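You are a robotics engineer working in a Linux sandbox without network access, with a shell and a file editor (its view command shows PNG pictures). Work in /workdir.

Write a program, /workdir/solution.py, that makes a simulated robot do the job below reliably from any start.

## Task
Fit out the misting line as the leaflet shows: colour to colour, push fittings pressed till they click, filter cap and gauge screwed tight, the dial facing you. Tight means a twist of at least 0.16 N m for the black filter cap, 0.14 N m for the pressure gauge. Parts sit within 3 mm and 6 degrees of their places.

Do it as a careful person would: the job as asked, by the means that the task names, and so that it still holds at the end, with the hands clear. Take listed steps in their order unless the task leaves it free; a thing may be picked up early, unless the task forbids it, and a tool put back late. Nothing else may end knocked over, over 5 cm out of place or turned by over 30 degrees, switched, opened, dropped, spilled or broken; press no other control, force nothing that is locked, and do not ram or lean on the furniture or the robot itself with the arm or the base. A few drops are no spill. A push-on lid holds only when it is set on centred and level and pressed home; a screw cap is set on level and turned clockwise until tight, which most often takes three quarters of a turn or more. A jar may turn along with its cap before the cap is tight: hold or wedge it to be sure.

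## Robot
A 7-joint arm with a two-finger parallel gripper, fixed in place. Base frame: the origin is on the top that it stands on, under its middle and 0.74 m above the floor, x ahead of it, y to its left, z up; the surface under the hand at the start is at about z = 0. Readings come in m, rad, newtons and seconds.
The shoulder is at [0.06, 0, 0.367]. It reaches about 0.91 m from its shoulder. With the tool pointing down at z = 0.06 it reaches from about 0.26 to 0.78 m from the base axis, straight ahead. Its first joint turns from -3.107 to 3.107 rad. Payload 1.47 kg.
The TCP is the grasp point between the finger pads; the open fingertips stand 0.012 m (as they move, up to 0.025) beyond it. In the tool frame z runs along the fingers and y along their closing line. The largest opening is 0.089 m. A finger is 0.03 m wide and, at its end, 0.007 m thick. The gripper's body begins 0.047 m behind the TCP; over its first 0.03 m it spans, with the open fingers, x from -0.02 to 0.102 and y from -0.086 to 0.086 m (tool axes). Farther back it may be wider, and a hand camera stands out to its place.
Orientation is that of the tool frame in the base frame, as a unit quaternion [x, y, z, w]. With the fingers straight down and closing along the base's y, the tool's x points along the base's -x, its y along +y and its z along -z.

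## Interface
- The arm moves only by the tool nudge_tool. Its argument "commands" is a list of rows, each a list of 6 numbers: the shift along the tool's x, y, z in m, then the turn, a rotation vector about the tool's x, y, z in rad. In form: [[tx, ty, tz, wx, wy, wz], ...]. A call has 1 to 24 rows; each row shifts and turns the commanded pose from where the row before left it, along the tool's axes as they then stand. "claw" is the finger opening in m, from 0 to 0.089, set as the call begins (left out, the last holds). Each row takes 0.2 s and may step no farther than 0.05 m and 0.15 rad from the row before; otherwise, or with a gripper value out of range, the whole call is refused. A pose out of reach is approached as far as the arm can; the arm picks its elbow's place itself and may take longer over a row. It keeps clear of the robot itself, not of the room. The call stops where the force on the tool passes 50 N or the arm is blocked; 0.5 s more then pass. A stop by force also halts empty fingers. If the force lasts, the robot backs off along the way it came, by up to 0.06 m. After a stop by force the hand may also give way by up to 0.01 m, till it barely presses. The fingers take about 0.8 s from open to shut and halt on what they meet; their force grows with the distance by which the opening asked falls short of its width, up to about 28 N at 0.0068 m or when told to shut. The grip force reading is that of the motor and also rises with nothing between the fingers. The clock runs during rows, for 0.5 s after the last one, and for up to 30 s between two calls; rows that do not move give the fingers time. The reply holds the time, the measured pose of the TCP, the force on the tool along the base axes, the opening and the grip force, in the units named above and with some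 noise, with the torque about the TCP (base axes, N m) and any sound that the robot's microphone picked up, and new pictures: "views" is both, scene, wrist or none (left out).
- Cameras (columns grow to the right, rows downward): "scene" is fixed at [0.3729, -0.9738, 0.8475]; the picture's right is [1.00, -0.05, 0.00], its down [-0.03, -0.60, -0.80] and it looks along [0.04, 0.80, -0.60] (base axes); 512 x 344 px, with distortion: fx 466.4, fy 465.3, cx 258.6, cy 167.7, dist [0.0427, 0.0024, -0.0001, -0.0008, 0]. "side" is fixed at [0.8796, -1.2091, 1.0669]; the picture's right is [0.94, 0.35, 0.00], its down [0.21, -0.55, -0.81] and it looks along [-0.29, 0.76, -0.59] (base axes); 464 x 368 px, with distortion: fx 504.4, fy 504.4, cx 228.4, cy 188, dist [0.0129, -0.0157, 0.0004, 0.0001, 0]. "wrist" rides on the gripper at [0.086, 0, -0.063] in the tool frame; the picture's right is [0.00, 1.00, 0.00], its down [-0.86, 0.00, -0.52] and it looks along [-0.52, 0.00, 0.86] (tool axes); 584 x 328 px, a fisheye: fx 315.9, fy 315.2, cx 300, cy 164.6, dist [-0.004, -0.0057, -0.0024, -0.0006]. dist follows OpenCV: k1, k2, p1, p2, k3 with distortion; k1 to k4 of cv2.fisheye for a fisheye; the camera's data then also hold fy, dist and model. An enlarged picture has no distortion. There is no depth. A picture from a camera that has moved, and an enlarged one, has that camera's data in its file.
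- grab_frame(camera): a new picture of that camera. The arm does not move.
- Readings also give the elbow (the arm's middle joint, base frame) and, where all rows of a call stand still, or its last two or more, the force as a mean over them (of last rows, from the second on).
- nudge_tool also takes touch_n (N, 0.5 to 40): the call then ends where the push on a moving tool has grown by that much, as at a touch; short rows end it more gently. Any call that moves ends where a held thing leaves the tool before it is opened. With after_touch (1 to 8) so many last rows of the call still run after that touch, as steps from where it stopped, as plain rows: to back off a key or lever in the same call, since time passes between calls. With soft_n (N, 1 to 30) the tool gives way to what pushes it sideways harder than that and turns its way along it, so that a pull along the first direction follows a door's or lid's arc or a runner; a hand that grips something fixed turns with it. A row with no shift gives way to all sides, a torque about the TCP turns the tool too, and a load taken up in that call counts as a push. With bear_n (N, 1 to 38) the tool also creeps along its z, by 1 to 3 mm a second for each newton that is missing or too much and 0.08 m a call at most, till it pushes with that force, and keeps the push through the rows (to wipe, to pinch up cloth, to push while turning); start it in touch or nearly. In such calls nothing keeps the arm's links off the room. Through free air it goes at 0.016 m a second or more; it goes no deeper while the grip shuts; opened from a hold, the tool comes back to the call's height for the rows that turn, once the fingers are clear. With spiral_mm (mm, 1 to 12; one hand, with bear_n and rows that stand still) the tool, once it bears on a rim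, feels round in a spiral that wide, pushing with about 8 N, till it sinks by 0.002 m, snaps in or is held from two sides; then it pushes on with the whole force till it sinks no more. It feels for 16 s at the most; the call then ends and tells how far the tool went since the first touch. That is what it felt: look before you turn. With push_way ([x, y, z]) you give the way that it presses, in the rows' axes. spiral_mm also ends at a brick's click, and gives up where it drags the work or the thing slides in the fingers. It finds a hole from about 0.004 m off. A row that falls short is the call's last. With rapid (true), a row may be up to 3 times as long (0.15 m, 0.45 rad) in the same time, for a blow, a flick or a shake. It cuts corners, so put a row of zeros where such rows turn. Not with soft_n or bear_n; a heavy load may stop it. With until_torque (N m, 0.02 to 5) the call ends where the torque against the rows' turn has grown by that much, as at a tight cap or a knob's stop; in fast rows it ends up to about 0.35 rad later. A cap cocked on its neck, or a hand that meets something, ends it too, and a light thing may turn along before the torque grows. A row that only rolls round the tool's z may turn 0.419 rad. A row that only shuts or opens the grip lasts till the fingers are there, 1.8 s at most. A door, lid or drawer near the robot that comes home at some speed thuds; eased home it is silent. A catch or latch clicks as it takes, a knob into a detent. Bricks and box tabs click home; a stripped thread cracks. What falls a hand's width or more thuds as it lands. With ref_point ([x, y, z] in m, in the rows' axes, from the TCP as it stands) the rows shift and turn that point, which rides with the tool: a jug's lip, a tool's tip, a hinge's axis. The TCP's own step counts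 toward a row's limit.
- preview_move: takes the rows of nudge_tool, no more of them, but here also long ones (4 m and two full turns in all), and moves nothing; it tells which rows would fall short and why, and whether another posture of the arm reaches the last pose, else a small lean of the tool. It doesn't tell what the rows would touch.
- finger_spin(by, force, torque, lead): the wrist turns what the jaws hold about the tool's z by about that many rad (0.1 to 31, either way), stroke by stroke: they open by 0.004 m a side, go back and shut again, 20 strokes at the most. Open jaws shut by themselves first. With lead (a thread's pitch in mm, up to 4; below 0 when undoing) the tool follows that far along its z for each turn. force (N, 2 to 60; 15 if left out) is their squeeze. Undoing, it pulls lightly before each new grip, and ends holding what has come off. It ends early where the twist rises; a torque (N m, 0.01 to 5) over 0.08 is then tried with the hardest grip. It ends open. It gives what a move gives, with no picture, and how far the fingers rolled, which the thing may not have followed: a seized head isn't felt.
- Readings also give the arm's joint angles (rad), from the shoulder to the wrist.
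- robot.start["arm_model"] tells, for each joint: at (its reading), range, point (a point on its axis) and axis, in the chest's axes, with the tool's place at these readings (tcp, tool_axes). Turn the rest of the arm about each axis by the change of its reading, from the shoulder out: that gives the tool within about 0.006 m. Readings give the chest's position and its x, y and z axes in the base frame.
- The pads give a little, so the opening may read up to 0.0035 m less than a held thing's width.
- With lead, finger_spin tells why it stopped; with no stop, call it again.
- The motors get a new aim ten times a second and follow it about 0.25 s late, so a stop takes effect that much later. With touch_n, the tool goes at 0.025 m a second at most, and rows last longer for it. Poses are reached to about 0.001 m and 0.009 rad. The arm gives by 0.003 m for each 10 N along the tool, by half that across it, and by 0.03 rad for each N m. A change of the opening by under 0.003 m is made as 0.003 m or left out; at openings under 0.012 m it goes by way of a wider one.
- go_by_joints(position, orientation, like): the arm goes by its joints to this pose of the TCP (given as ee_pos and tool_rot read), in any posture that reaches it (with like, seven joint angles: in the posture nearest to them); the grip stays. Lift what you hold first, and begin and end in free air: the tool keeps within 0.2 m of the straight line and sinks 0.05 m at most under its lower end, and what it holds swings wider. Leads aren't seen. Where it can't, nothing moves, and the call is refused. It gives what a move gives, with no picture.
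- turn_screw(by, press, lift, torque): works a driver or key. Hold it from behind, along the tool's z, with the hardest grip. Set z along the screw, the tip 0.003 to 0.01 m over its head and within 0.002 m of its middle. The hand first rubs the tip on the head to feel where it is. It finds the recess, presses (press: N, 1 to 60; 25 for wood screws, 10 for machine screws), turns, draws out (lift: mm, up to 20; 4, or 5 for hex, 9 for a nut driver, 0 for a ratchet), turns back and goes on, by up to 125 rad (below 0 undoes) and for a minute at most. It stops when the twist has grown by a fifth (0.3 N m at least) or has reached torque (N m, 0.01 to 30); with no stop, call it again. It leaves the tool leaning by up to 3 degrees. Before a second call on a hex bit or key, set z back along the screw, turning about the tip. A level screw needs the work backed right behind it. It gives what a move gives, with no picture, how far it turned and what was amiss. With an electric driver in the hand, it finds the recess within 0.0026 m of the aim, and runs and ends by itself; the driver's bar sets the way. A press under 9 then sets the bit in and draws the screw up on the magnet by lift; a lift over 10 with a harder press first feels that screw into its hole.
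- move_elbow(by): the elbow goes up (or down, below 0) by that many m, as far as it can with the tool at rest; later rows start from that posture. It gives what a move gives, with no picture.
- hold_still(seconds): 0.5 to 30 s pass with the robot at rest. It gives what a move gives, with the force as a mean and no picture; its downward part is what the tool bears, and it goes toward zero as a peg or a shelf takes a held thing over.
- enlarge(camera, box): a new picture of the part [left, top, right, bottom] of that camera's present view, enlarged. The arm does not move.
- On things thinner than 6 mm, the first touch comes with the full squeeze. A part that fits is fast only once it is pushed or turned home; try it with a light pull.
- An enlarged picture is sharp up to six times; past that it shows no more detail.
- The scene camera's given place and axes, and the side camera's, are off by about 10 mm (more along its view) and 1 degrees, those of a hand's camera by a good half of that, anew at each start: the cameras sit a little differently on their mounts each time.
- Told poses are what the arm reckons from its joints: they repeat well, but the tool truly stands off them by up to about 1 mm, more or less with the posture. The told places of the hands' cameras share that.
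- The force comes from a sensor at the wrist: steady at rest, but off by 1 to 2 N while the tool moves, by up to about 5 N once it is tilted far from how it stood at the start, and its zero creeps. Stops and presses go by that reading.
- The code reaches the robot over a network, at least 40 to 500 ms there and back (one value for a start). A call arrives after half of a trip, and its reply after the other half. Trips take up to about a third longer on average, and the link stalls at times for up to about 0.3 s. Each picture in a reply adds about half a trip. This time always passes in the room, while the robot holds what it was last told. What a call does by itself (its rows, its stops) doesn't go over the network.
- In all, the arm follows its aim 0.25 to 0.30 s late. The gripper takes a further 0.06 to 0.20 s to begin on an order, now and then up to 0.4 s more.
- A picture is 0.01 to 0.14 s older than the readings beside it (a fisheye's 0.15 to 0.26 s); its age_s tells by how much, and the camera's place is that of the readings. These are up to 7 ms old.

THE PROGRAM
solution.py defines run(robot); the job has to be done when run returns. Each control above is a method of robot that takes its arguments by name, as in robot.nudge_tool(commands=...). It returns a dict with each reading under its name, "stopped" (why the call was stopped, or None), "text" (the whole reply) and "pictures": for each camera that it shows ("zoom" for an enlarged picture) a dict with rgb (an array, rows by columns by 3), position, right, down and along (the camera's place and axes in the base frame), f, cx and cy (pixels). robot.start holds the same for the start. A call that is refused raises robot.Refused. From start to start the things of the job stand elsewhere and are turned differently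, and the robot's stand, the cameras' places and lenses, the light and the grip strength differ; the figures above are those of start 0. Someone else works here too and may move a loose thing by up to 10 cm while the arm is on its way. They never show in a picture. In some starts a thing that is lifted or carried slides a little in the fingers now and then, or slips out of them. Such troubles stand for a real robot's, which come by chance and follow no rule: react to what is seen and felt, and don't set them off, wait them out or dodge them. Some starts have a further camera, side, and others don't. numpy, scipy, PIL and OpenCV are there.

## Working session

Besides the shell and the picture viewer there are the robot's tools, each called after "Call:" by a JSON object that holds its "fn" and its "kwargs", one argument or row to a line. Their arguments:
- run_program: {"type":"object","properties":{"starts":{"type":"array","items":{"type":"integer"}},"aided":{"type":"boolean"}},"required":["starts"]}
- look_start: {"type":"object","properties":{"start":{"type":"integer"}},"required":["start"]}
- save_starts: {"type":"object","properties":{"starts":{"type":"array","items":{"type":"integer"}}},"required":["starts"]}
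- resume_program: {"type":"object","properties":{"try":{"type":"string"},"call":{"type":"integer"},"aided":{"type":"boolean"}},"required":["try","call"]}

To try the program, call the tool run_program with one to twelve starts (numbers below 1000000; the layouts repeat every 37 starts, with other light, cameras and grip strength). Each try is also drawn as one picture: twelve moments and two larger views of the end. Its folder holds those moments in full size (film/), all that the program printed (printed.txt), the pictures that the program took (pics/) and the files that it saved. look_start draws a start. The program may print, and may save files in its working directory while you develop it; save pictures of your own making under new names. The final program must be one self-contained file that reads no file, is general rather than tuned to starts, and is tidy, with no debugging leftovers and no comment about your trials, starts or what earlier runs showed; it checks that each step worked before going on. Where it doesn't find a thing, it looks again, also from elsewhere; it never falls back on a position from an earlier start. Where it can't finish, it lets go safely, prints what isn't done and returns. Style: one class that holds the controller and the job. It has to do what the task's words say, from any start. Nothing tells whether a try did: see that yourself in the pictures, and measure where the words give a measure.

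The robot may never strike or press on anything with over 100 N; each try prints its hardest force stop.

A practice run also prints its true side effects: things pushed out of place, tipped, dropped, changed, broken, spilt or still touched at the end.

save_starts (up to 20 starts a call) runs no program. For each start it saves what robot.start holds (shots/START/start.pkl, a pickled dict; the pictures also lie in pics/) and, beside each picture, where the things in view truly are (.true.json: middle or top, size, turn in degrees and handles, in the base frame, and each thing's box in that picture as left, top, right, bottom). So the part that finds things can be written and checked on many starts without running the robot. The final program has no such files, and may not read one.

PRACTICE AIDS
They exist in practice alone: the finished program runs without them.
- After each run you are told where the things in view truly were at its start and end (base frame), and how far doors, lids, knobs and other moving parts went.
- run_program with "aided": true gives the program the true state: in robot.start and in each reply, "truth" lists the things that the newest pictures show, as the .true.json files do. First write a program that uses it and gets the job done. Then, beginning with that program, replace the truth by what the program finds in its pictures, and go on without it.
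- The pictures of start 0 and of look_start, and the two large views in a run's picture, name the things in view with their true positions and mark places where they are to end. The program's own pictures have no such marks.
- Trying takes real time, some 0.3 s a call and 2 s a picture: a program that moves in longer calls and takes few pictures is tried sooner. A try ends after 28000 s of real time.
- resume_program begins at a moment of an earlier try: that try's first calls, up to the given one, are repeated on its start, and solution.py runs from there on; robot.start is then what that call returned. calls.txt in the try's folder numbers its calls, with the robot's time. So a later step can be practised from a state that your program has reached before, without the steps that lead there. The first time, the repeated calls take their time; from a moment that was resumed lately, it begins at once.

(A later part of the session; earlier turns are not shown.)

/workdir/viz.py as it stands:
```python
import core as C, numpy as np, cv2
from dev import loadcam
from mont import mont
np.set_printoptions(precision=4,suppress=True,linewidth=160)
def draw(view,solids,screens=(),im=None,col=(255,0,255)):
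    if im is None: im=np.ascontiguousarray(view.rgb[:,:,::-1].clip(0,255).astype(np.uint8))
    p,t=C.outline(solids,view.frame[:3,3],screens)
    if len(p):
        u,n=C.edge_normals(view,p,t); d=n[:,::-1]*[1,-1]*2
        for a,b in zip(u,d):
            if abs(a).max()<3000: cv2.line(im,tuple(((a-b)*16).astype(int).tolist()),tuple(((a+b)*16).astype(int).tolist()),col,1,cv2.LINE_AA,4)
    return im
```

```bash
cd /workdir && sed -n 1370,1750p core.py
```

```text
        views = []
        for point in sorted(SURVEY, key=lambda p: p[1] * -np.sign(self.tool[1, 3])) + [
                0.06 * EAST + r * heading(angle) for r in (0.5, 0.3) for angle in (-1.1, -0.35, 0.35, 1.1)]:
            if self.look_at(point, 0.55, sides=bearing(point - 0.06 * EAST) + np.array([0, np.pi])):
                views.append(self.wide())
            if len(views) >= len(SURVEY):
                self.balance = white_balance([view.rgb for view in views])
                for view in views:
                    view.balance, view.cache = self.balance, {}
                line = find_line(views)
                if line is not None:
                    self.leaflet, self.unseen = find_leaflet(views, line), slab(0.12)
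                    return self.note_line(line)
        raise RuntimeError("the line is not to be seen")

    def calibrate(self):
        """Find how the camera truly sits on the hand, and the line's exact pose, by sighting the ports all round."""
        shots, away = [], bearing(self.line[:3, 1])
        for first, reach, lean, side in SIGHTINGS:
            names = list(PORTS)[first:first + 3]
            middle = top_of(names[1], self.places[names[1]])
            if self.look_at(middle, reach, lean, away + side + np.linspace(-0.9, 0.9, 7), names):
                view = self.zoom(middle, 0.095)
                shots += [(view, name) for name in names]
        for radius in (0.016, 0.003):
            sightings = []
            for view, name in shots:
                view.frame = view.told @ self.correction
                fit = best_fit(SHAPES[name], [self.places[name]], view, self.screens(view, name), radius, LEVEL)
                if fit.merit > 0.55:
                    point = top_of(name, shift(PORTS[name] * MM, 0, 0))
                    sightings.append((view, point, project(view, top_of(name, fit.frame))))
            if len(sightings) < 9:
                raise RuntimeError("the ports are not to be made out")
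            self.correction, line = camera_correction(sightings, self.line)
            self.note_line(line)

    def resting_fit(self, name, view, pixel, radius):
        """The best fit among all the ways in which a part can rest with its middle near a pixel."""
        def amend(frame):
            spot, rest = project(view, carry(frame, middle)), frame
            for _ in range(3):
                move = on_level(view, spot, carry(rest, middle)[2]) - carry(frame, middle)
                rest = settled(name, shift(move * [1, 1, 0]) @ frame, self.board + self.holder)
            if distance(walls, carry(rest, hull_points(SHAPES[name])[::7]), MM).min() > -4 * MM:
                return rest

        middle, walls = middle_of(name), self.fixed + self.solids(list(PORTS) + self.fitted)
        guesses = [shift(on_level(view, pixel, carry(frame, middle)[2]) - carry(frame, middle)) @ frame
                   for frame in rest_poses(name)]
        spread = LEANING if name == "gauge" else RESTING
        return best_fit(SHAPES[name], guesses, view, walls + view.hand + STAND, radius, spread, amend=amend)

    def measure(self, name):
        """Correct a loose part's pose from an enlarged view. Returns the view, or None if the part isn't there."""
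        frame = self.places[name]
        view = self.zoom(centre_of(name, frame), length_of(name) / 2 + 0.018)
        if view:
            fit = best_fit(SHAPES[name], [frame], view, self.screens(view, name), 0.008, RESTING)
            if fit.merit < 0.82:
                rival = self.resting_fit(name, view, project(view, carry(frame, middle_of(name))), 0.014)
                fit = rival if rival.rank > fit.rank + 0.04 else fit
            if fit.merit > 0.5:
                self.places[name] = like(name, fit.frame, frame)
                return view

    def leans(self, name):
        """Whether a loose part may rest on something other than the bench."""
        frame = self.places[name]
        gap = distance(self.things(name), carry(frame, hull_points(SHAPES[name])[::3]), 2 * MM).min()
        return gap < 2 * MM and not in_holder(name, frame)

    def examine(self, name):
        """Measure a loose part from two sides, for it may lie askew."""
        views, sides = [], spaced(0, 2 * np.pi, 0.4)
        for _ in range(2):
            if self.look_at(centre_of(name, self.places[name]), 0.24, 0.45, sides, [name]):
                views.append(self.measure(name))
                sides = sides[np.cos(sides - bearing(-(self.tool @ self.mount)[:3, 2])) < 0.1]
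        if views and not any(views):
            self.lose(name, "it is not where it was")
        if len(views) > 1 and all(views):
            frame, sights = self.places[name], [(view, self.screens(view, name)) for view in views]
            fitted, _ = refine(SHAPES[name], frame, sights, LEANING, shift(centre_of(name, frame)))
            self.places[name] = like(name, fitted, frame)

    def lose(self, name, reason):
        """Forget where a part is, so that it will be looked for."""
        if name in self.fitted:
            self.fitted.remove(name)
        self.last_seen = centre_of(name, self.places.pop(name))
        raise RuntimeError(reason)

    def scan(self):
        """Forget loose parts that are gone and pick out those that are missing, in a wide view that is returned."""
        view = self.wide()
        loose = [name for name in PARTS if name not in self.fitted and not (self.held and self.held.name == name)]
        for name in [name for name in loose if name in self.places and self.shown(name, view) > 0.7]:
            if np.linalg.norm((self.places[name] - view.frame)[:3, 3]) < 0.33:
                score, _ = slide_search(SHAPES[name], self.places[name], view, self.screens(view, name), 3 * MM)
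                if score < 0.45 and not self.measure(name):
                    del self.places[name]
        for paint in dict.fromkeys(PARTS[name].paint for name in loose if name not in self.places):
            names = [name for name in loose if PARTS[name].paint == paint]
            pixels = spots(view, paint, 0.045 if paint == "black" else 0.022, self.explained(view))
            points = on_level(view, pixels, 0.02)
            near = (abs(carry(inverse(self.line), points)[:, :2]) < [0.6, 0.42]).all(1) & (points[:, 0] > -0.08)
            for pixel in pixels[near & framed(view, pixels, 12)][:len(names) + 2]:
                if any(name not in self.places for name in names) and not self.explained(view)[pixel[1], pixel[0]]:
                    self.identify(names, view, pixel)
        return view

    def explained(self, view):
        """The mask of the pixels that show known things other than wood."""
        solids = [solid for solid in self.things() if solid.section is not None or 0.03 < solid.bounds[1, 2] < 1]
        return covered(view, solids + STAND + POST) | view.hidden

    def identify(self, names, wide, pixel):
        """See which of the named parts shows at a pixel of a wide view, and note its pose."""
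        point = on_level(wide, pixel, 0.02)
        view = self.zoom(point, 0.065)
        fits = {name: self.resting_fit(name, view, project(view, point), 0.025) for name in names if view}
        name = max(fits, key=lambda name: fits[name].rank, default=None)
        if name and fits[name].merit > (0.75 if name in self.places else 0.55):
            self.places[name] = fits[name].frame
            self.note_holder()

    def note_holder(self):
        """The holder lies under the risers for as long as two of them stand in it."""
        standing = [(50 * MM * offset, self.places[name][:3, 3]) for offset, name in
                    ((-1, "green riser"), (0, "blue riser"), (1, "yellow riser"))
                    if name in self.places and name not in self.fitted and self.places[name][2, 2] > 0.9]
        if len(standing) > 1:
            (near, first), (far, last) = standing[0], standing[-1]
            if abs(np.linalg.norm(last - first) - (far - near)) < 6 * MM:
                self.holder = placed(HOLDER, level_pose(*first[:2], bearing(last - first)) @ shift(-near, 0, 0))

    def search(self, names, near=None):
        """Look from one place after another until the named parts are found. Returns whether they are."""
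        points = [(carry(self.line, [x, y, 0]), height) for x, y, height in LOOKOUTS]
        for point, height in ([] if near is None else [(near * [1, 1, 0], 0.35)]) + points:
            if self.look_at(point, height):
                self.scan()
            if all(name in self.places for name in names):
                return True
        return False

    # ------------------------------------------------------------ carrying

    def seat(self, name, above=0.0):
        return self.line @ shift(0, 0, above) @ PARTS[name].seat

    def bench_table(self, name, grasps, poses, height=0.0):
        poses = [(shift(0, 0, height) @ frame, cost) for frame, cost in poses]
        return stances(name, grasps, poses, self.things(name), BENCH, self.postures, HOVER)

    def line_table(self, name, grasps, leeway=0.0):
        part = PARTS[name]
        return stances(name, grasps, spun(self.seat(name, part.rest + leeway)), self.things(name, part.base) + BENCH,
                       self.solids([part.base]), self.postures, part.travel + 0.02)

    def resting_places(self, name):
        """Some of the ways in which a part can rest on a free spot of the bench."""
        points = carry(self.line, [(x, y, 0.01) for x in spaced(-0.1, 0.4, 0.03) for y in spaced(-0.17, 0.14, 0.03)])
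        room = distance(self.things(name) + STAND, points, 0.11) - 0.3 * abs(np.linalg.norm(points, axis=1) - 0.5)
        room += self.chance.uniform(0, 3 * MM * self.mishaps, len(points))
        rests = rest_poses(name)
        rests = [frame for frame in rests if frame[2, 2] > 0.9 and frame[2, 3] < MM] + rests[::1 + len(rests) // 8]
        return [shift(points[room.argmax()] * [1, 1, 0]) @ frame for frame in rests]

    def layovers(self, name, onward):
        """Resting poses on a free spot of the bench, each with the cost of going on to the line from there."""
        grasps, poses = grasps_of(name), []
        for rest in self.resting_places(name):
            cost, _ = cheapest(grasps, self.bench_table(name, grasps, twins(name, rest)), onward, patience=10)
            poses += [(frame, min(cost, 15) + extra) for frame, extra in twins(name, rest)]
        return poses

    def fetch(self, name, direct=True):
        """Pick a part up; it is laid over on a free spot if it can't or shouldn't go straight to its place."""
        if name == "gauge" or self.mishaps or self.leans(name):
            self.examine(name)
        grasps = [SimpleNamespace(**{**vars(grasp), "cost": grasp.cost + self.tried_grasps.count(grasp.family)})
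                  for grasp in grasps_of(name)]
        source, target = self.bench_table(name, grasps, twins(name, self.places[name])), self.line_table(name, grasps)
        cost, g = cheapest(grasps, source, target) if direct else (np.inf, None)
        if cost > 6:
            poses = self.layovers(name, target)
            for height in RELEASES:
                detour, h = cheapest(grasps, source, self.bench_table(name, grasps, poses, height))
                if g is not None or h is not None:
                    break
            else:
                detour, h = cheapest(grasps, source)
            if detour - 3 < cost:
                self.pick(name, grasps[h], source, h)
                return self.put_down(poses)
        if g is not None:
            return self.pick(name, grasps[g], source, g)
        if self.mishaps:
            self.sweep(name)
        raise RuntimeError("there is no room for the fingers")

    def pick_cost(self, name):
        grasps = grasps_of(name)
        return cheapest(grasps, self.bench_table(name, grasps, twins(name, self.places[name])), patience=20)[0]

    def boxed_in(self, name):
        """Whether a loose part will be much harder to get at once the parts before it are fitted."""
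        places, earlier = self.places, itertools.takewhile(lambda other: other != name, PARTS)
        self.places = {**places, **{other: self.seat(other) @ turn(np.pi / 2 * UP) for other in earlier}}
        later = self.pick_cost(name)
        self.places = places
        return later >= 5 and later >= self.pick_cost(name) + 1.5

    def sweep(self, name):
        """Slide a part out into the open with the shut fingertips."""
        things, frame = self.things(name) + STAND, self.places[name]
        frames, ways, cost = sweeps(carry(frame, hull_points(SHAPES[name])[::5]), things)
        if len(frames):
            joints, effort = self.postures(frames, things, HOVER)
            k = np.argmin(cost + effort)
            if np.isfinite(effort[k]):
                self.travel(shift(0, 0, HOVER) @ frames[k], joints[k])
                self.claw(0)
                self.settle(frames[k], MM, touch_n=6)
                self.glide(shift(ways[k]) @ frames[k], touch_n=15)
                self.rise(HOVER, touch_n=8)
                self.lose(name, "it had to be slid out into the open")

    def pick(self, name, grasp, table, g):
        """Take a part with a planned grasp and lift it.

        A part that can't be made out from over the grasp is taken only once other views have confirmed its place.
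        """
        p = table.best(g)[1]
        relative = inverse(self.places[name]) @ table.frames[g, p]
        before, self.last_seen = self.places[name], centre_of(name, self.places[name])
        self.claw(grasp.opening)
        self.travel(shift(0, 0, HOVER) @ table.frames[g, p], table.joints[g, p])
        view = self.scan()
        if not (name in self.places and self.shown(name, view) > 0.4 and self.measure(name)):
            self.places[name], doubted, self.doubted = before, self.doubted, before
            if doubted is None or differ(doubted, like(name, before, doubted), 4 * MM, 0.15):
                raise RuntimeError("it can't be made out from here and needs a look from elsewhere")
        if differ(before, self.places[name], 0.012, 0.25):
            raise RuntimeError("it is not where it was")
        frame = self.places[name] @ relative
        self.tried_grasps.append(grasp.family)
        if hand_gaps(frame[None], grasp.opening, self.things(name) + BENCH)[0] < 0:
            raise RuntimeError("there is no room for the fingers")
        self.settle(shift(0, 0, 0.03) @ frame, MM, touch_n=6)
        self.settle(frame, 0.5 * MM, touch_n=6)
        self.claw(0)
        del self.places[name]
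        if abs(self.opening - grasp.width) > 4 * MM:
            self.claw(grasp.opening)
            raise RuntimeError("the grip has failed")
        self.held = SimpleNamespace(name=name, frame=like(name, inverse(relative), inverse(grasp.frame)),
                                    width=self.opening, opening=grasp.opening, goes=0, drift=np.zeros(3))
        if self.rise(0.03, touch_n=15):
            raise RuntimeError("it is caught")
        self.inspect()

    def inspect(self):
        """Measure how the held part sits in the fingers. Returns whether it has clearly shifted much."""
        def fit_near(swings, radius):
            guesses = [view.tool @ about(pinch, swing * NORTH) @ before for swing in swings]
            return best_fit(SHAPES[name], guesses, view, self.screens(view), radius, PINCHED, view.tool)

        name, before, pinch = self.held.name, self.held.frame, (finger_tip(self.held.width) - 8 * MM) * UP
        half = np.hypot(length_of(name) / 2, SHAPES[name][-1].half[:2].max()) + 0.01
        view = self.zoom(centre_of(name, self.tool @ before), half)
        if view:
            fit = fit_near([0], 3 * MM)
            if fit.support < 0.65:
                rival = fit_near(np.arange(-1.5, 1.6, 0.12), 0.015)
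                fit = rival if rival.merit > 0.5 and rival.support > max(0.6, fit.support + 0.12) else fit
            if fit.merit > 0.5 or fit.support > 0.6:
                self.held.frame = like(name, inverse(view.tool) @ fit.frame, before)
        return differ(before, self.held.frame, 4 * MM, 0.12)

    def grasp(self):
        held = self.held
        return SimpleNamespace(frame=inverse(held.frame), width=held.width, opening=held.opening, family=0)

    def bring(self, table, hover):
        """Carry the held part to above the best pose of a table. Returns that pose, or None if there is none."""
        p = table.best(0)[1]
        if p is not None:
            self.travel(shift(0, 0, hover) @ table.frames[0, p], table.joints[0, p])
            return table.frames[0, p] @ self.held.frame

    def let_go(self):
        held, self.held = self.held, None
        self.places[held.name] = self.tool @ held.frame
        self.claw(held.opening)
        self.rise(0.04, touch_n=8)

    def put_down(self, poses):
        """Set the held part down gently in the best of poses, or else let go of it just above the bench."""
        held = self.held
        anyhow = [aimed(-UP, heading(angle), poses[0][0][:3, 3]) @ held.frame for angle in spaced(0, 2 * np.pi, 0.6)]
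        anyhow = [(shift(0, 0, -lowest(held.name, frame)) @ frame, 0) for frame in anyhow]
        for choice, height in itertools.product((poses, anyhow), RELEASES + (25 * MM,)):
            goal = self.bring(self.bench_table(held.name, [self.grasp()], choice, height), HOVER)
            if goal is not None:
                if self.inspect():
                    raise RuntimeError("it has shifted in the fingers")
                self.settle(shift(0, 0, 6 * MM) @ goal @ inverse(held.frame), MM, touch_n=5)
                for _ in range(5):
                    if self.rise(-1.5 * MM, touch_n=2):
                        break
                return self.let_go()
        raise RuntimeError("there is no place to put it down")

    def lay_over(self, name):
        self.put_down(self.layovers(name, self.line_table(name, grasps_of(name))))

    def sight_base(self, name):
        """How far the part's base stands from its noted place as the hand now reckons, measured from two sides."""
        base = PARTS[name].base
        shape, frame, others = SHAPES[base], self.places[base], self.things(base)
        points, spot = carry(frame, hull_points(shape)), top_of(base, frame)
        points = points[points[:, 2] > spot[2] - 0.012][::4]
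        options, sights = [], []
        for offset in [np.zeros(3)] + [0.025 * heading(angle) for angle in spaced(0, 2 * np.pi, 0.8)]:
            tool = shift(offset) @ self.tool
            lens, load = self.lens_at(tool), placed(SHAPES[name], tool @ self.held.frame)
            screens = others + load + placed(hand_shape(round(self.held.width / MM)), tool)[:-2]
            shown = in_sight(points, lens.frame[:3, 3], screens) & framed(lens, project(lens, points), 10)
            joints, miss = moved_joints(self.joints, tool[None])
            if not offset.any() or (miss[0] < 1e-3 and self.gaps(joints, self.things())[0] > 6 * MM):
                options.append((shown.mean(), unit(lens.frame[:3, 3] - spot), tool))
        pair = max(itertools.combinations(options, 2), default=options,
                   key=lambda two: np.sqrt(two[0][0] * two[1][0]) * (0.3 + angle_between(two[0][1], two[1][1])))
        for _, _, tool in pair:
            self.settle(tool, 3 * MM)
            view = self.zoom(spot - 5 * MM * UP, shape[0].half[0] + 0.012)
            if view:
                screens = others + placed(SHAPES[name], view.tool @ self.held.frame) + view.hand
                fit = best_fit(shape, [frame], view, screens, 4 * MM, UPRIGHT, np.eye(4))
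                if fit.merit > 0.5:
                    frame, sights = fit.frame, sights + [(view, screens)]
        if len(sights) > 1:
            frame, _ = refine(shape, frame, sights, UPRIGHT)
        return top_of(base, frame) - spot

    def present(self, name):
        """Hold the part true just over its base. Returns False if the grip doesn't allow that."""
        part, held = PARTS[name], self.held
        goal = self.bring(self.line_table(name, [self.grasp()], 2.5 * MM), part.travel - part.rest + 0.018)
        if goal is None:
            return False
        held.drift = self.sight_base(name)
        entry = pose(goal[:3, :3], self.seat(name, part.travel)[:3, 3] + held.drift)
        for height, look in ((18, False), (11, True), (7, True), (4, False), (1.5, False)):
            if look and self.inspect():
                raise RuntimeError("it has shifted in the fingers")
            self.approach(shift(0, 0, height * MM) @ entry @ inverse(held.frame), held.frame[:3, 3], touch_n=5)
        return True

    # ------------------------------------------------------------ fitting

    def proud(self, name):
        """How far a part, held or standing on its base, is above its seat."""
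        frame = shift(-self.held.drift) @ self.tool @ self.held.frame if self.held else self.places[name]
        return frame[2, 3] - self.seat(name)[2, 3]

    def tare(self):
        """Note what the wrist reads with no load."""
        self.nudge([STILL] * 2)
        self.idle = self.wrench

    def push(self, most, depth, keep=0.0):
        """Push straight down until a click, a force of most or that depth; then ease off to a force of keep.

        The hand gives way sideways so that a part can centre itself, but steers back when a tall stack leans over.
        """
        clicks, deepest, free = self.clicks, self.tool[2, 3] - depth, 3
        axis, steered = self.tool[:2, 3], np.zeros(2)
```

```bash
cd /workdir && sed -n 1750,2116p core.py
```

```text
        axis, steered = self.tool[:2, 3], np.zeros(2)
        for _ in range(60):
            force = (self.wrench - self.idle)[:3]
            if force[2] > most or self.clicks > clicks or self.tool[2, 3] < deepest + MM:
                break
            if force[2] < 6:
                axis, steered = self.tool[:2, 3], np.zeros(2)
            free = free + 1 if np.linalg.norm(force) < 1.2 else 0
            if free > 3:
                self.rise(deepest - self.tool[2, 3], pace=1.5 * MM, touch_n=2)
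                free = 0
            else:
                sideways = (GIVE * force)[:2] + 0.6 * (axis - self.tool[:2, 3]) / MM
                steered = np.zeros(2) if self.step(np.r_[sideways, -1]) else steered + sideways
        height = self.tool[2, 3]
        self.ease(np.r_[-0.6 * steered, -GIVE[2] * keep])
        return height

    def ease(self, millimetres=0):
        """Give way until the hand barely pushes or pulls, and shift it by that much besides."""
        self.nudge([STILL] * 2)
        self.step((self.wrench - self.idle)[:3] * GIVE + millimetres)

    def step(self, millimetres):
        """Shift the hand's aim along the base axes and wait for a steady force. Returns why it stopped, if it did."""
        return self.nudge([np.r_[MM * millimetres @ self.tool[:3, :3], 0, 0, 0], STILL, STILL])

    def set_in(self, name):
        """Start the held part on its base and let go of it. After two misses it is put down for a new grip.

        It counts as started once it has clicked, has sunk far enough or withstands a light pull.
        """
        part, held = PARTS[name], self.held
        held.goes += 1
        if held.goes > 2 or not self.present(name):
            self.lay_over(name)
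            raise RuntimeError("it needs a new grip")
        self.clicks, deep = 0, part.rest + 2.5 * MM
        started = part.travel - 3.2 * MM if part.snaps else deep
        self.tare()
        self.push(7, self.proud(name) + 3 * MM)
        if self.proud(name) > started + 1.2 * MM * part.snaps:
            self.nudge([STILL] * 3, bear_n=9, spiral_mm=2, push_way=floats(-self.tool[2, :3]))
            self.ease()
        for force, enough in ((19, deep), (27, started)):
            if part.snaps and not self.clicks and self.proud(name) > enough:
                self.push(force, self.proud(name) - part.rest + MM)
                self.inspect()
        proud, upright = self.proud(name), (self.tool @ held.frame)[2, 2] > 0.985
        if not self.clicks and not (upright and -2.5 * MM < proud < started):
            if not self.rise(part.travel + 0.015, touch_n=10):
                raise RuntimeError("it doesn't go in")
            self.ease()
            proud = np.clip(proud, 0, part.travel)
        self.let_go()
        self.note_seated(name, proud)
        self.fitted.append(name)

    def found_on_base(self, name):
        """Look whether a lost part has ended up on its base, and note it if so."""
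        seat = self.seat(name, PARTS[name].rest)
        if self.look_at(top_of(name, seat), 0.24, 0.6):
            view = self.zoom(centre_of(name, seat), length_of(name) / 2 + 0.015)
            fit = best_fit(SHAPES[name], [guess for guess, _ in spun(seat)], view, self.screens(view), 6 * MM,
                           STANDING, np.eye(4))
            if fit.merit > 0.6:
                self.places[name] = fit.frame
                self.note_seated(name, self.proud(name))
                self.fitted.append(name)
        return name in self.fitted

    def note_seated(self, name, proud):
        self.places[name] = aimed(UP, self.places[name][:3, 0], self.seat(name, proud)[:3, 3])

    def over(self, name, height, x_axis, lean):
        """The pose of the hand on a part's axis, at a height over its seat.

        A hand that leans towards its camera is raised by as much as the corners of its fingertips dip.
        """
        dip = 13 * MM * np.sin(lean) + finger_tip(0) * (np.cos(lean) - 1)
        return aimed(-UP, x_axis, self.seat(name, height + dip)[:3, 3]) @ turn(-lean * NORTH)

    def turning_ranges(self, name, joints):
        """For each row of joint angles, how far the open hand turns freely round a part: back and clockwise.

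        The arm shares a turn out among its joints, so the posture is followed step by step.
        """
        things, rows = self.things(name, PARTS[name].base), np.repeat(joints, 2, 0)
        frames, steps, rooms = tool_frames(rows), np.tile([-0.15, 0.15], len(joints)), []
        for _ in range(40):
            rooms.append(np.min([hand_gaps(frames, WIDE[name], things + FOOT, 2 * MM),
                                 hand_gaps(frames, WIDE[name], COLUMN + POST, 0.03) - 0.02,
                                 arm_gaps(rows, things) - 0.01, 0.1 * (joint_margins(rows).min(1) - 0.12)], axis=0))
            frames = np.array([about(frame[:3, 3], -step * UP) @ frame for frame, step in zip(frames, steps)])
            rows = solve_joints(frames, rows, 2, 0)[0]
        free = np.logical_and.accumulate((np.array(rooms[1:]) > 0) | (np.diff(rooms, axis=0) > 0))
        return (steps * free.sum(0)).reshape(-1, 2)

    def turning_range(self, name):
        """The same from where the hand is, and well within what the robot says that its joints allow."""
        back, on = self.turning_ranges(name, self.joints[None])[0]
        return np.array([min(max(back, self.allowed[1] + 0.3), 0), max(min(on, self.allowed[0] - 0.3), 0)])

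    def hover(self, name, height, opening, angles, costs=0):
        """Bring the hand over a part on its base, turned to the best of angles; an open hand needs room to turn.

        Close by the robot's own column the hand leans away from it.
        """
        leans = np.repeat([0, 0.6 * (name != "gauge")], len(angles))
        frames = np.array([self.over(name, height, heading(angle), lean)
                           for angle, lean in zip(np.tile(angles, 2), leans)])
        things = self.things(name, PARTS[name].base)
        joints, cost = self.postures(frames, things, 0.04)
        gaps = hand_gaps(frames, opening, things + STAND, 0.03)
        cost += np.where(gaps > 0, 3 * ramp(gaps, 0.03, 0) + np.resize(costs, len(leans)) + 4 * leans, np.inf)
        if np.isinf(cost.min()):
            raise RuntimeError("the hand can't get over it")
        if opening:
            usable, ranges = np.isfinite(cost), self.turning_ranges(name, joints[np.isfinite(cost)])
            cost[usable] += 4 * ramp(np.ptp(ranges, axis=1), 4, 1) ** 2 + 2 * ramp(abs(ranges).min(1), 0.4, 0)
        best = cost.argmin()
        self.lean = leans[best]
        self.travel(shift(0, 0, 0.04) @ frames[best], joints[best])
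        self.claw(opening)
        self.settle(frames[best], touch_n=6)

    def press(self, name, most):
        """Press on a part with the shut fingertips, and note how high it stands then."""
        home, gap = length_of(name) + finger_tip(0), max(self.proud(name), 0) + 4 * MM
        self.hover(name, home + gap, 0, spaced(0, 2 * np.pi, 0.4))
        self.tare()
        proud = self.push(most, gap + 6 * MM) - self.over(name, home, EAST, self.lean)[2, 3]
        self.note_seated(name, proud)
        self.rise(0.02)
        if proud < -4 * MM:
            self.lose(name, "it has come off its base")

    def grip_height(self, name):
        return np.clip(self.proud(name), 0, PARTS[name].rest) + middle_of(name)[2] + 0.015

    def grip(self, name):
        """Shut the fingers on the cap or the gauge from above."""
        self.settle(self.over(name, self.grip_height(name), self.tool[:3, 0], self.lean), touch_n=6)
        self.tare()
        self.claw(0)
        if self.opening < 0.014:
            self.lose(name, "it has come off its base")

    def turn_rows(self, angle, pace, lead=0.0):
        """Rows that turn the hand clockwise from above by an angle, by pace each, and sink by lead each turn."""
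        count, down = int(abs(angle) / pace) + 1, turn(self.lean * NORTH)[:3, 2]
        return [np.r_[down * lead / (2 * np.pi), down] * angle / count] * count

    def regrip(self, name, way):
        """Open the fingers, wind back and grip again for a stroke clockwise (way 1) or the other way (way -1).

        The gauge's rim is gripped only to bring its faces within reach.
        """
        first, last = way * self.turning_range(name)[::way]
        if name == "gauge":
            lead = (way * (bearing(self.tool[:3, 0]) - bearing(self.places[name][:3, 1])) - first) % np.pi
            if last - first - lead > 0.4 or lead < np.pi / 2:
                first += lead
            else:
                first += lead - np.pi / 2
                last = min(last, first + np.pi - lead + 0.2)
        if last - first < 0.15:
            raise RuntimeError("the hand has no room to turn")
        self.claw(WIDE[name])
        self.nudge(self.turn_rows(way * first, 0.14 if self.lean else 0.4) + [STILL])
        self.grip(name)
        self.stroke = min(last - first, abs(self.turning_range(name)[::way][1]))

    def roll(self, name, angle, lead, **options):
        """Turn the gripped part slowly along its thread. Returns why the turn was stopped, if it was."""
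        before = self.tool
        stopped = self.nudge(self.turn_rows(angle, 0.1, lead) + [STILL] * 2, **options)
        turned = wrap(bearing(before[:3, 0]) - bearing(self.tool[:3, 0]))
        self.places[name] = self.places[name] @ screw(-turned * np.r_[lead / (2 * np.pi) * UP, UP])
        self.stroke = 0 if self.short else self.stroke - abs(turned)
        return stopped

    def askew(self):
        """By how much the gauge has to turn clockwise for its dial to face the front."""
        return wrap(bearing(self.places["gauge"][:3, 0]) - bearing(self.line[:3, 1]))

    def sight_dial(self):
        """Hover over the gauge with the camera on its face or back, and note which way it is turned."""
        slants = np.tile([0, -0.25, 0.25, -0.5, 0.5], 2)
        for _ in range(3):
            frame = self.places["gauge"]
            angles = bearing(frame[:3, 0]) + np.repeat([0, np.pi], 5) + slants
            self.hover("gauge", self.grip_height("gauge"), WIDE["gauge"], angles, 8 * abs(slants))
            view = self.zoom(carry(frame, middle_of("gauge")), 0.036)
            fit = best_fit(SHAPES["gauge"], [guess for guess, _ in spun(frame)], view, self.screens(view, "gauge"),
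                           3 * MM, STANDING, np.eye(4))
            found = fit.frame if fit.merit > 0.4 else frame
            back = found[:3, 0] * np.sign(found[:3, 0] @ self.tool[:3, 0])
            self.places["gauge"] = aimed(UP, -back if dial_marks(view, found) > 0.04 else back, frame[:3, 3])
            if abs(back @ frame[:3, 0]) > 0.9:
                return

    def loosen(self, name):
        """Grip a started part and turn it back, pulling lightly, until its thread lets it be lifted a little."""
        self.regrip(name, -1)
        for count in range(1, 50):
            if not self.rise(4 * MM, touch_n=6):
                return self.note_seated(name, PARTS[name].rest)
            if self.stroke < 0.1:
                self.regrip(name, -1)
            self.step(1.2 * UP)
            self.roll(name, -min(0.2 * count, self.stroke, 2), PARTS[name].lead, until_torque=0.2)
        raise RuntimeError("its thread doesn't let go")

    def restart(self, name):
        """Set the lifted part in and keep it pressed down, so that its thread catches as the first stroke begins."""
        self.tare()
        self.push(7, 0.012, keep=5)
        self.stroke = min(self.turning_range(name)[1], np.pi / 2)

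    def face_dial(self):
        """The gauge comes tight as it stood when its thread caught, so lift it, turn it to the front and set it in."""
        allowance = np.median(self.overruns)
        for _ in range(7):
            self.loosen("gauge")
            error = wrap(bearing(self.tool[:3, 0]) - bearing(self.places["gauge"][:3, 0]))
            self.places["gauge"] = self.places["gauge"] @ turn(wrap(4 * error) / 4 * UP)
            for _ in range(4):
                low, high = self.turning_range("gauge")
                angle = self.askew() - allowance
                if abs(angle) < 0.02 or (angle < 0 or angle > high + 0.1) and low > -0.05:
                    break
                self.roll("gauge", np.clip(angle - 2 * np.pi * (angle > high + 0.1), max(low, -2), 2), 0)
            self.restart("gauge")
            if abs(self.askew() - allowance) < 0.03:
                return
        raise RuntimeError("the dial can't be turned to the front")

    def screw_in(self, name):
        """Screw a started part in, stroke by stroke, and tighten it in small steps. A second go begins afresh."""
        if name == "gauge":
            self.sight_dial()
        else:
            self.hover(name, self.grip_height(name), WIDE[name], spaced(0, 2 * np.pi, 0.53))
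        try:
            self.stroke = 0
            if name == "gauge":
                self.face_dial()
            elif self.wound:
                self.loosen(name)
                self.restart(name)
            self.wound, torque, careful, snug = False, 0, 0, 0
            for _ in range(250):
                if torque > TIGHT or snug > 25 or self.proud(name) < -3 * PARTS[name].lead:
                    break
                if self.stroke < 0.1:
                    self.regrip(name, 1)
                if careful > 0:
                    stopped = self.roll(name, 0.04 if torque < 0.2 else 0.015, PARTS[name].lead)
                else:
                    stopped = self.roll(name, min(self.stroke, 2), PARTS[name].lead, until_torque=0.1)
                torque = (self.wrench - self.idle)[5]
                careful, snug = 4 if stopped or torque > 0.06 else careful - 1, snug + (torque > 0.2)
            self.wound = True
            if torque < 0.2:
                raise RuntimeError("it doesn't come tight")
        finally:
            self.claw(WIDE[name])
            self.rise(0.04)

    def fasten(self, name):
        """Make a started part fast, and check that it is home."""
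        part = PARTS[name]
        if part.lead:
            self.screw_in(name)
        self.press(name, 44 if part.snaps and not self.clicks else 6)
        if self.proud(name) > 2.2 * MM or (part.snaps and not self.clicks):
            raise RuntimeError("it isn't home")
        self.note_seated(name, 0)
        if name == "gauge":
            self.sight_dial()
            if abs(self.askew()) > 0.07:
                self.overruns.append(np.median(self.overruns) - self.askew())
                raise RuntimeError("its dial doesn't face the front")

    def advance(self, name):
        """Take a part one stage nearer to its place. Returns True once it is fast."""
        if name in self.fitted:
            self.fasten(name)
            return True
        if self.held:
            self.set_in(name)
        else:
            self.fetch(name)

    def set_aside(self, name):
        """Take a part one stage out of a nook that the work would close. Returns True once it lies free."""
        if self.held:
            self.lay_over(name)
        elif self.boxed_in(name):
            self.fetch(name, direct=False)
        else:
            return True

    def persist(self, stage, name, patience):
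        """Repeat a stage until it is through, or too many mishaps have come. A lost part is looked for."""
        self.start_afresh()
        for _ in range(4 * patience):
            try:
                if self.held or name in self.places:
                    if stage(name):
                        return True
                elif not self.search([name], self.last_seen) and not self.found_on_base(name):
                    raise RuntimeError("it is not to be seen")
            except (RuntimeError, self.robot.Refused) as mishap:
                print(f"{name}: {mishap}")
                self.shunned.append(self.bound_for)
                self.mishaps += 1
                if self.mishaps >= patience:
                    break
        self.withdraw()
        return False

    def take_stock(self):
        """Find the line, calibrate the camera on it and look for the parts. Returns whether the line was found."""
        for _ in range(3):
            try:
                self.survey()
                self.calibrate()
            except (RuntimeError, self.robot.Refused) as mishap:
                print(mishap)
                continue
            self.search(list(PARTS))
            self.unseen = []
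            return True
        return False

    def withdraw(self):
        """Put down whatever is held and lift the hand clear."""
        with suppress(RuntimeError, self.robot.Refused):
            if self.held:
                name = self.held.name
                self.put_down([twin for rest in self.resting_places(name) for twin in twins(name, rest)])
        with suppress(RuntimeError, self.robot.Refused):
            if self.held:
                self.rise(-self.tool[2, 3], pace=2 * MM, touch_n=3)
                self.let_go()
            self.rise(0.1, touch_n=10)

    def work(self):
        """Fit the parts in their order, and say how far that went."""
        left = list(PARTS)
        try:
            if self.take_stock():
                for name in left[1:]:
                    if name in self.places:
                        self.persist(self.set_aside, name, 4)
                while left and self.persist(self.advance, left[0], 12):
                    left.pop(0)
        except Exception as fault:
            print(f"Stopped by a fault: {fault!r}")
        print("Not fitted: " + ", ".join(left) if left else "The misting line is fitted out.")
        self.withdraw()


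def run(robot):
    Fitter(robot).work()
```

```bash
cd /workdir && cat lv.py; cat devrun.py; python3 lv.py 44 751 "fit yellow valve" 45 | cut -c1-330
```

```text
"""compact log viewer: lv.py run start from_regex [n] [k-th hit] [after_regex] ; env T=1 keeps torques"""
import sys,re,os
L=open('/workdir/runs/%s_start%s/log.txt'%(sys.argv[1].zfill(3),sys.argv[2])).read().split('\n')
j=[i for i,l in enumerate(L) if re.search(sys.argv[6],l)][0] if len(sys.argv)>6 else 0
hits=[i for i,l in enumerate(L) if i>=j and re.search(sys.argv[3],l)]
n=int(sys.argv[4]) if len(sys.argv)>4 else 40; k=int(sys.argv[5]) if len(sys.argv)>5 else 0
i=hits[k]; rng=L[i:i+4*n] if n>0 else L[max(0,i+4*n):i+1]
out=[]
for l in rng:
    if re.match(r'(> (route|travel|scan|inspect)|<)',l) or 'grab_frame' in l or 'enlarge' in l: continue
    l=re.sub(r"'push_way': \[.*?\], ","",l); l=re.sub(r"stopped in row (\d+): (.{0,34}).*?(\{|$)",lambda m:"STOP "+('' if 'changed by' in m[2] else m[2])+m[3],l)
    if not os.environ.get('T'): l=re.sub(r"(F \[.*?\]) \[.*?\]",r"\1",l)
    l=re.sub(r"'sum': \[(.*?)\]",lambda m:'['+','.join('%g'%round(float(x),1 if k<3 else 0) for k,x in enumerate(m[1].split(','))).replace('-0,','0,')+']',l)
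    l=re.sub(r"op 0\.0(\d\d)(\d?)",r"op\1.\2",l); l=re.sub(r"(\d\.\d\d)\d+",r"\1",l)
    l=re.sub(r" t\d+ nudge"," n",l); l=re.sub(r" t\d+ go_by.*?\}"," J",l); l=l.replace("'","").replace(", ",",").replace("  "," ").replace("0,0,0,0,0,0","still").replace(",0,0,0]","]").replace(",0,0,-0]","]").replace('touch_n: ','t')
    out.append(l.strip()[:170])
print('\n'.join(out[:n] if n>0 else out[n:]))
"""dev wrapper: logging, checkpoints"""
import sys,time,pickle,os,traceback,glob,json
sys.path.insert(0,'/workdir')
import core as C, numpy as np, cv2
from viz import draw
np.set_printoptions(precision=4,suppress=True,linewidth=200)
NAMES={'filter screen':'screen','black filter cap':'cap','pressure gauge':'gauge','red tap knob':'knob','white bung':'bung'}
for c in C.COLOURS: NAMES.update({c+' riser':c+' riser',c+' check valve':c+' valve',c+' mist nozzle':c+' nozzle'})
LOG=open('log.txt','w',buffering=1)
T0=time.time()
def log(*a): print(*a,file=LOG)
SKIP=('stopped','text','clock','ee_pos','tool_rot','wrist_force','ft_torque','opening','gripper_force','joint angles','elbow',"joints allow a turn about the tool's z of",'chest position','chest axes','truth','pictures','arm_model','mean force')
class Proxy:
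    def __init__(s,robot,n=0): s.r=robot; s.start=robot.start; s.Refused=robot.Refused; s.n=n; s.truth={}; s.real=0; s.last=robot.start
    def __getattr__(s,k):
        f=getattr(s.r,k)
        def call(**a):
            t=time.time()
            try: r=f(**a)
            except s.Refused as e: log('   REFUSED',k,e,np.array(a.get('like',0)).round(2)); raise
            s.real+=time.time()-t; s.n+=1
            for x in r.get('truth',[]) or []: s.truth[NAMES.get(x['name'],x['name'])]=x
            if k in('enlarge','grab_frame'): log('  #%d %s %s'%(s.n,k,a.get('box','')))
            else:
                s.last=r
                o={q:v for q,v in a.items() if q not in('commands','position','orientation','like')}
                if 'like' in a: o['q']=r['joint angles']; o['dq']=float(abs(np.array(a['like'])-r['joint angles']).max().round(2))
                if 'commands' in a: o['sum']=(np.sum(a['commands'],0)*1000).round(1).tolist()
                if 'commands' in a and (abs(o['sum'][5])>100 or any(q.startswith('out of') for q in r)): o['j']=np.round(r['joint angles'],2).tolist(); o['allow']=r.get("joints allow a turn about the tool's z of")
                if k=='nudge_tool' and len(a['commands'])==3 and r['opening']<0.001: o['z']=(C.Rotation.from_quat(r['tool_rot']).as_matrix()[:2,2]*1000).round().astype(int).tolist()
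                log('  #%d t%.0f %s'%(s.n,r['clock'],k[:5]),o,(np.array(r['ee_pos'])*1000).round(1),'F',r.get('mean force',r['wrist_force']),r['ft_torque'],'op',r['opening'],r['stopped'] or '',{q:v for q,v in r.items() if q not in SKIP and not q.startswith('stop')} or '')
            return r
        return call
_best=C.best_fit
CUR=[None]; COUNT=[0]
def best_fit(shape,guesses,view,screens,*a,**k):
    f=_best(shape,guesses,view,screens,*a,**k); me=CUR[0]
    name=next((n for n,s in C.SHAPES.items() if s is shape),None) or '?'
    log('    fit',name,'m%.2f s%.2f'%(f.merit,f.support),(f.frame[:3,3]*1000).round(1),f.frame[:3,2].round(3))
    if f.merit>0.4 or len(guesses)<15:
        COUNT[0]+=1
        cv2.imwrite('fit_%04d_%03d_%s.jpg'%(me.robot.n,COUNT[0],name.replace(' ','_')),draw(view,C.placed(shape,f.frame),screens))
    return f
C.best_fit=best_fit
def traced(cls,names):
    for n in names:
        if not hasattr(cls,n): continue
        def mk(n,f):
            def g(s,*a,**k):
                t=time.time(); r0=s.robot.real
                log('>',n,*[x for x in a if isinstance(x,(str,float,int))])
                try: return f(s,*a,**k)
                except RuntimeError as e: log('!',n,e); raise
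                finally:
                    d=time.time()-t
                    if d>3: log('<',n,'%.1fs (robot %.1fs)'%(d,s.robot.real-r0))
            return g
        setattr(cls,n,mk(n,getattr(cls,n)))
def save(f,tag):
    d={k:v for k,v in vars(f).items() if k not in('robot',)}
    pickle.dump((f.robot.n,d),open('ck_%s.pkl'%tag.replace(' ','_'),'wb')); log('CHECKPOINT',tag,f.robot.n)
DEFAULTS=dict(lean=0.0,doubted=None,mishaps=0,tried_grasps=[],wound=False,shunned=[],overruns=[0,0],bound_for=np.zeros(7),stroke=0,allowed=(6.3,-6.3))
def make(robot,ck=None):
    if ck is None: f=C.Fitter(Proxy(robot))
    else:
        n,d=pickle.load(open(ck,'rb')); f=C.Fitter.__new__(C.Fitter); vars(f).update(DEFAULTS); vars(f).update(d); f.note_line(f.line); f.robot=Proxy(robot,n)
        if 'ee_pos' in robot.start: f.read(robot.start)
    CUR[0]=f; return f
def errors(f):
    out=[]
    for n,fr in f.places.items():
        if n in f.robot.truth:
            c=C.carry(fr,[0,0,C.length_of(n)/2]); out.append('%s %s'%(n,((c-f.robot.truth[n]['centre'])*1000).round(0).astype(int)))
    return '; '.join(out)
def full(robot,ck=None,first=None,last=None):
    traced(C.Fitter,'survey calibrate search scan identify look_at travel route examine fetch pick put_down present inspect sight_base layovers set_in push press hover grip regrip face_dial screw_in fasten withdraw sight_dial loosen sweep found_on_base'.split())
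    f=make(robot,ck); fit=C.Fitter.persist; push=C.Fitter.push
    def push2(s,*a,**k):
        r=push(s,*a,**k)
        if s.held: log('= in %.1f'%(1000*(C.PARTS[s.held.name].travel-s.proud(s.held.name))),s.held.name,a[0])
        return r
    C.Fitter.push=push2
    def fit2(s,stage,name,n):
        if stage.__name__=='set_aside':
            if name=='cap': save(s,'aside')
            log('> fit aside',name); return fit(s,stage,name,n)
        log('> fit',name)
        if name=='screen': log('line',s.line[:3,3],np.degrees(C.bearing(s.line[:3,0])),'missing',[n for n in C.PARTS if n not in s.places],errors(s))
        if not ck or name!=first: save(s,name)
        ok=fit(s,stage,name,n); log('RESULT',name,ok); return ok and name!=last
    C.Fitter.persist=fit2
    try:
        if ck:
            left=list(C.PARTS); left=left[left.index(first):]
            while left and f.persist(f.advance,left[0],12): left.pop(0)
            f.withdraw()
            print('LEFT',left[:1])
        else: f.work()
    except Exception: log(traceback.format_exc()); print(traceback.format_exc()[-400:]); save(f,'crash')
    print('real %.0f robot %.0f calls %d'%(time.time()-T0,f.robot.real,f.robot.n))
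_insp=C.Fitter.inspect
def touch(h):
    lo,hi,r,_=C.PARTS[h.name].bands[0]; p=C.carry(h.frame,np.array([[0,0,lo],[0,0,hi]])*1e-3)
    return ' '.join('(x%.1f d%.1f)'%(1000*q[0],1000*(C.finger_tip(h.width)-q[2])) for q in p)+(' ENDS' if abs(h.frame[1,2])>.7 else '')
def inspect(s):
    a=touch(s.held); b=s.held.frame; r=_insp(s); t=C.twist(C.inverse(b)@s.held.frame)
    log('HELD',s.held.name,a,'->',touch(s.held),'moved %.1f mm %.2f rad'%(1000*np.linalg.norm(t[:3]),np.linalg.norm(t[3:])),'down',(-s.tool[2,:3]).round(2),'op',s.opening)
    return r
C.Fitter.inspect=inspect
fit yellow valve m0.38 s0.29 [491.2 51.3 13. ] [-0.49 -0.86 -0.00]
fit yellow nozzle m0.48 s0.37 [479.5 34.4 31. ] [-0.00 -0.00 -1.  ]
> identify
fit green riser m0.91 s0.89 [396.1 131.9  9. ] [-0.01 0.   1.  ]
fit green valve m0.39 s0.31 [427.2 110.6 35. ] [-0.59 0.80 -0.00]
fit green nozzle m0.52 s0.39 [414.9 130.3 53. ] [-0.   0.00 -1.  ]
> look_at 0.5
#57 J [474.5 106.7 421.1] F [-0.1,-0.2,-0.3] op88.7
#58 J [ 619.4 -170.8 401.6] F [0.1,-0.4,-0.3] op88.7
#59 n {[-0.3,-0.3,-0.5]} [ 620.1 -169.9 401.9] F [0.1,-0.4,-0.6] op88.7
> identify
fit cap m0.41 s0.23 [ 561.1 -164.2  40. ] [-1.  -0.01  0.00]
fit gauge m0.66 s0.54 [ 587. -171.2  19.5] [-0.93  0.36 0.02]
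> identify
fit blue riser m0.37 s0.21 [ 736.2 -236.1  9. ] [ 0.00 -0.00 1.  ]
fit blue valve m0.90 s0.90 [ 731.6 -249.1  13. ] [0.80 0.58 0.00]
fit blue nozzle m0.47 s0.33 [ 757.4 -246.7  10.5] [-0.62 0.77 -0.1 ]
> identify
fit yellow riser m0.33 s0.24 [ 515.6 -284.4  9. ] [ 0.00 -0.01  1.  ]
fit yellow valve m0.88 s0.95 [ 493.2 -319.3  13. ] [ 0.49  0.87 -0.00]
fit yellow nozzle m0.48 s0.38 [ 489.9 -298.  10.5] [ 0.85 -0.50 -0.10]
> identify
fit yellow riser m0.65 s0.48 [ 635.4 -195.7  9. ] [-0.01 -0.01 1.  ]
fit yellow valve m0.37 s0.31 [ 618.4 -192.8  13. ] [ 0.99 0.08 -0.00]
fit yellow nozzle m0.87 s0.89 [ 647.3 -192.7  9. ] [-0.97 -0.21 -0.00]
> identify
fit green riser m0.49 s0.39 [ 642.4 -128.6  9. ] [-0.00 -0.00 1.  ]
fit green valve m0.91 s0.89 [ 625. -110.1  13. ] [ 0.98 -0.18  0.00]
fit green nozzle m0.53 s0.47 [ 637. -108.8  9. ] [ 0.98 -0.18 0.  ]
> identify
fit green riser m0.20 s0.11 [ 346.4 -145.   9. ] [0.00 0.00 1.  ]
fit green valve m0.35 s0.28 [ 351.8 -131.8  27.1] [-0.67 -0.31 -0.66]
fit green nozzle m0.86 s0.84 [ 338.5 -148.8  9. ] [-0.58 0.81 -0.00]
CHECKPOINT aside 66
> fit aside cap
> fit aside gauge
> fit aside knob
> fit aside bung
> fit aside blue riser
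> fit aside yellow riser
> fit aside green riser
> fit aside blue valve
> fit aside yellow valve
> fit aside green valve
> fit aside blue nozzle
```

```bash
cd /workdir && cat sl.py; python3 sl.py 30 | cut -c1-260
```

```text
import glob,re,sys,numpy as np
for p in sorted(glob.glob('runs/*/log.txt')):
    if int(p[5:8])<int(sys.argv[1]): continue
    L=open(p).read().split('\n'); cur=''; last=-9
    for i,l in enumerate(L):
        if l.startswith('> fit '): cur=l[6:].replace('aside ','')
        if 'slipped out' in l:
            if i-last>3:
                calls=[m for m in L[:i] if re.match(r'\s+#\d+ t\d+',m)]
                pk=max(j for j in range(i) if L[j].startswith('> pick'))
                grip=[m for m in L[pk:i] if "'claw': 0.0," in m or "'claw': 0.0}" in m]
                pos=lambda m: np.array(re.search(r'\} \[(.*?)\]',m).group(1).split(),float)
                t=lambda m:int(re.search(r' t(\d+)',m).group(1))
                stage=[m for m in L[pk:i] if m.startswith('> ')][-1]
                land=[m for m in L[i:i+400] if m.strip().startswith('fit '+cur) and float(re.search(r' m(-?[\d.]+)',m).group(1))>.7]
                lp=np.array(re.search(r'\[(.*?)\]',land[0]).group(1).split(),float) if land else None
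                print(p[5:-8],cur,stage,calls[-1].split()[2],'dt',t(calls[-1])-t(grip[0]) if grip else None,'grip',pos(grip[0]).round() if grip else None,pos(calls[-2]).round(),pos(calls[-1]).round(),'thud' if 'thud' in calls[-1] else '','land',None if lp is None else lp.round())
            last=i
031_start19 green valve > travel nudge dt 5 grip [ 686. -114.   30.] [ 687. -114.   60.] [ 688. -114.  180.] thud land [ 843. -162.   13.]
032_start10 blue nozzle > route 0 go_by dt 9 grip [ 445. -226.   27.] [363. -20. 293.] [332.  51. 268.] thud land None
035_start4 yellow nozzle > route 0 go_by dt 8 grip [ 664. -380.   29.] [ 722. -297.  188.] [ 765. -211.  210.] thud land [ 787. -162.    0.]
039_start539 yellow valve > route 0 go_by dt 5 grip [278. -86.  30.] [278. -87. 100.] [211. -95.  95.]  land [ 306. -165.   13.]
042_start741 yellow nozzle > route 0 nudge dt 9 grip [417.  86.  28.] [ 460. -219.  178.] [ 461. -219.   82.] thud land [ 486. -190.   -0.]
042_start747 green valve > travel nudge dt 3 grip [647.  42.  30.] [646.  42.  60.] [647.  42. 180.]  land [652.  44.  13.]
044_start751 yellow valve > route 0 go_by dt 6 grip [ 502. -294.   32.] [ 502. -294.  181.] [ 507. -242.  209.] thud land None
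044_start771 knob > route 0 go_by dt 6 grip [112. 536.  35.] [111. 536. 185.] [168. 488. 181.]  land [-16. 543.  36.]
```

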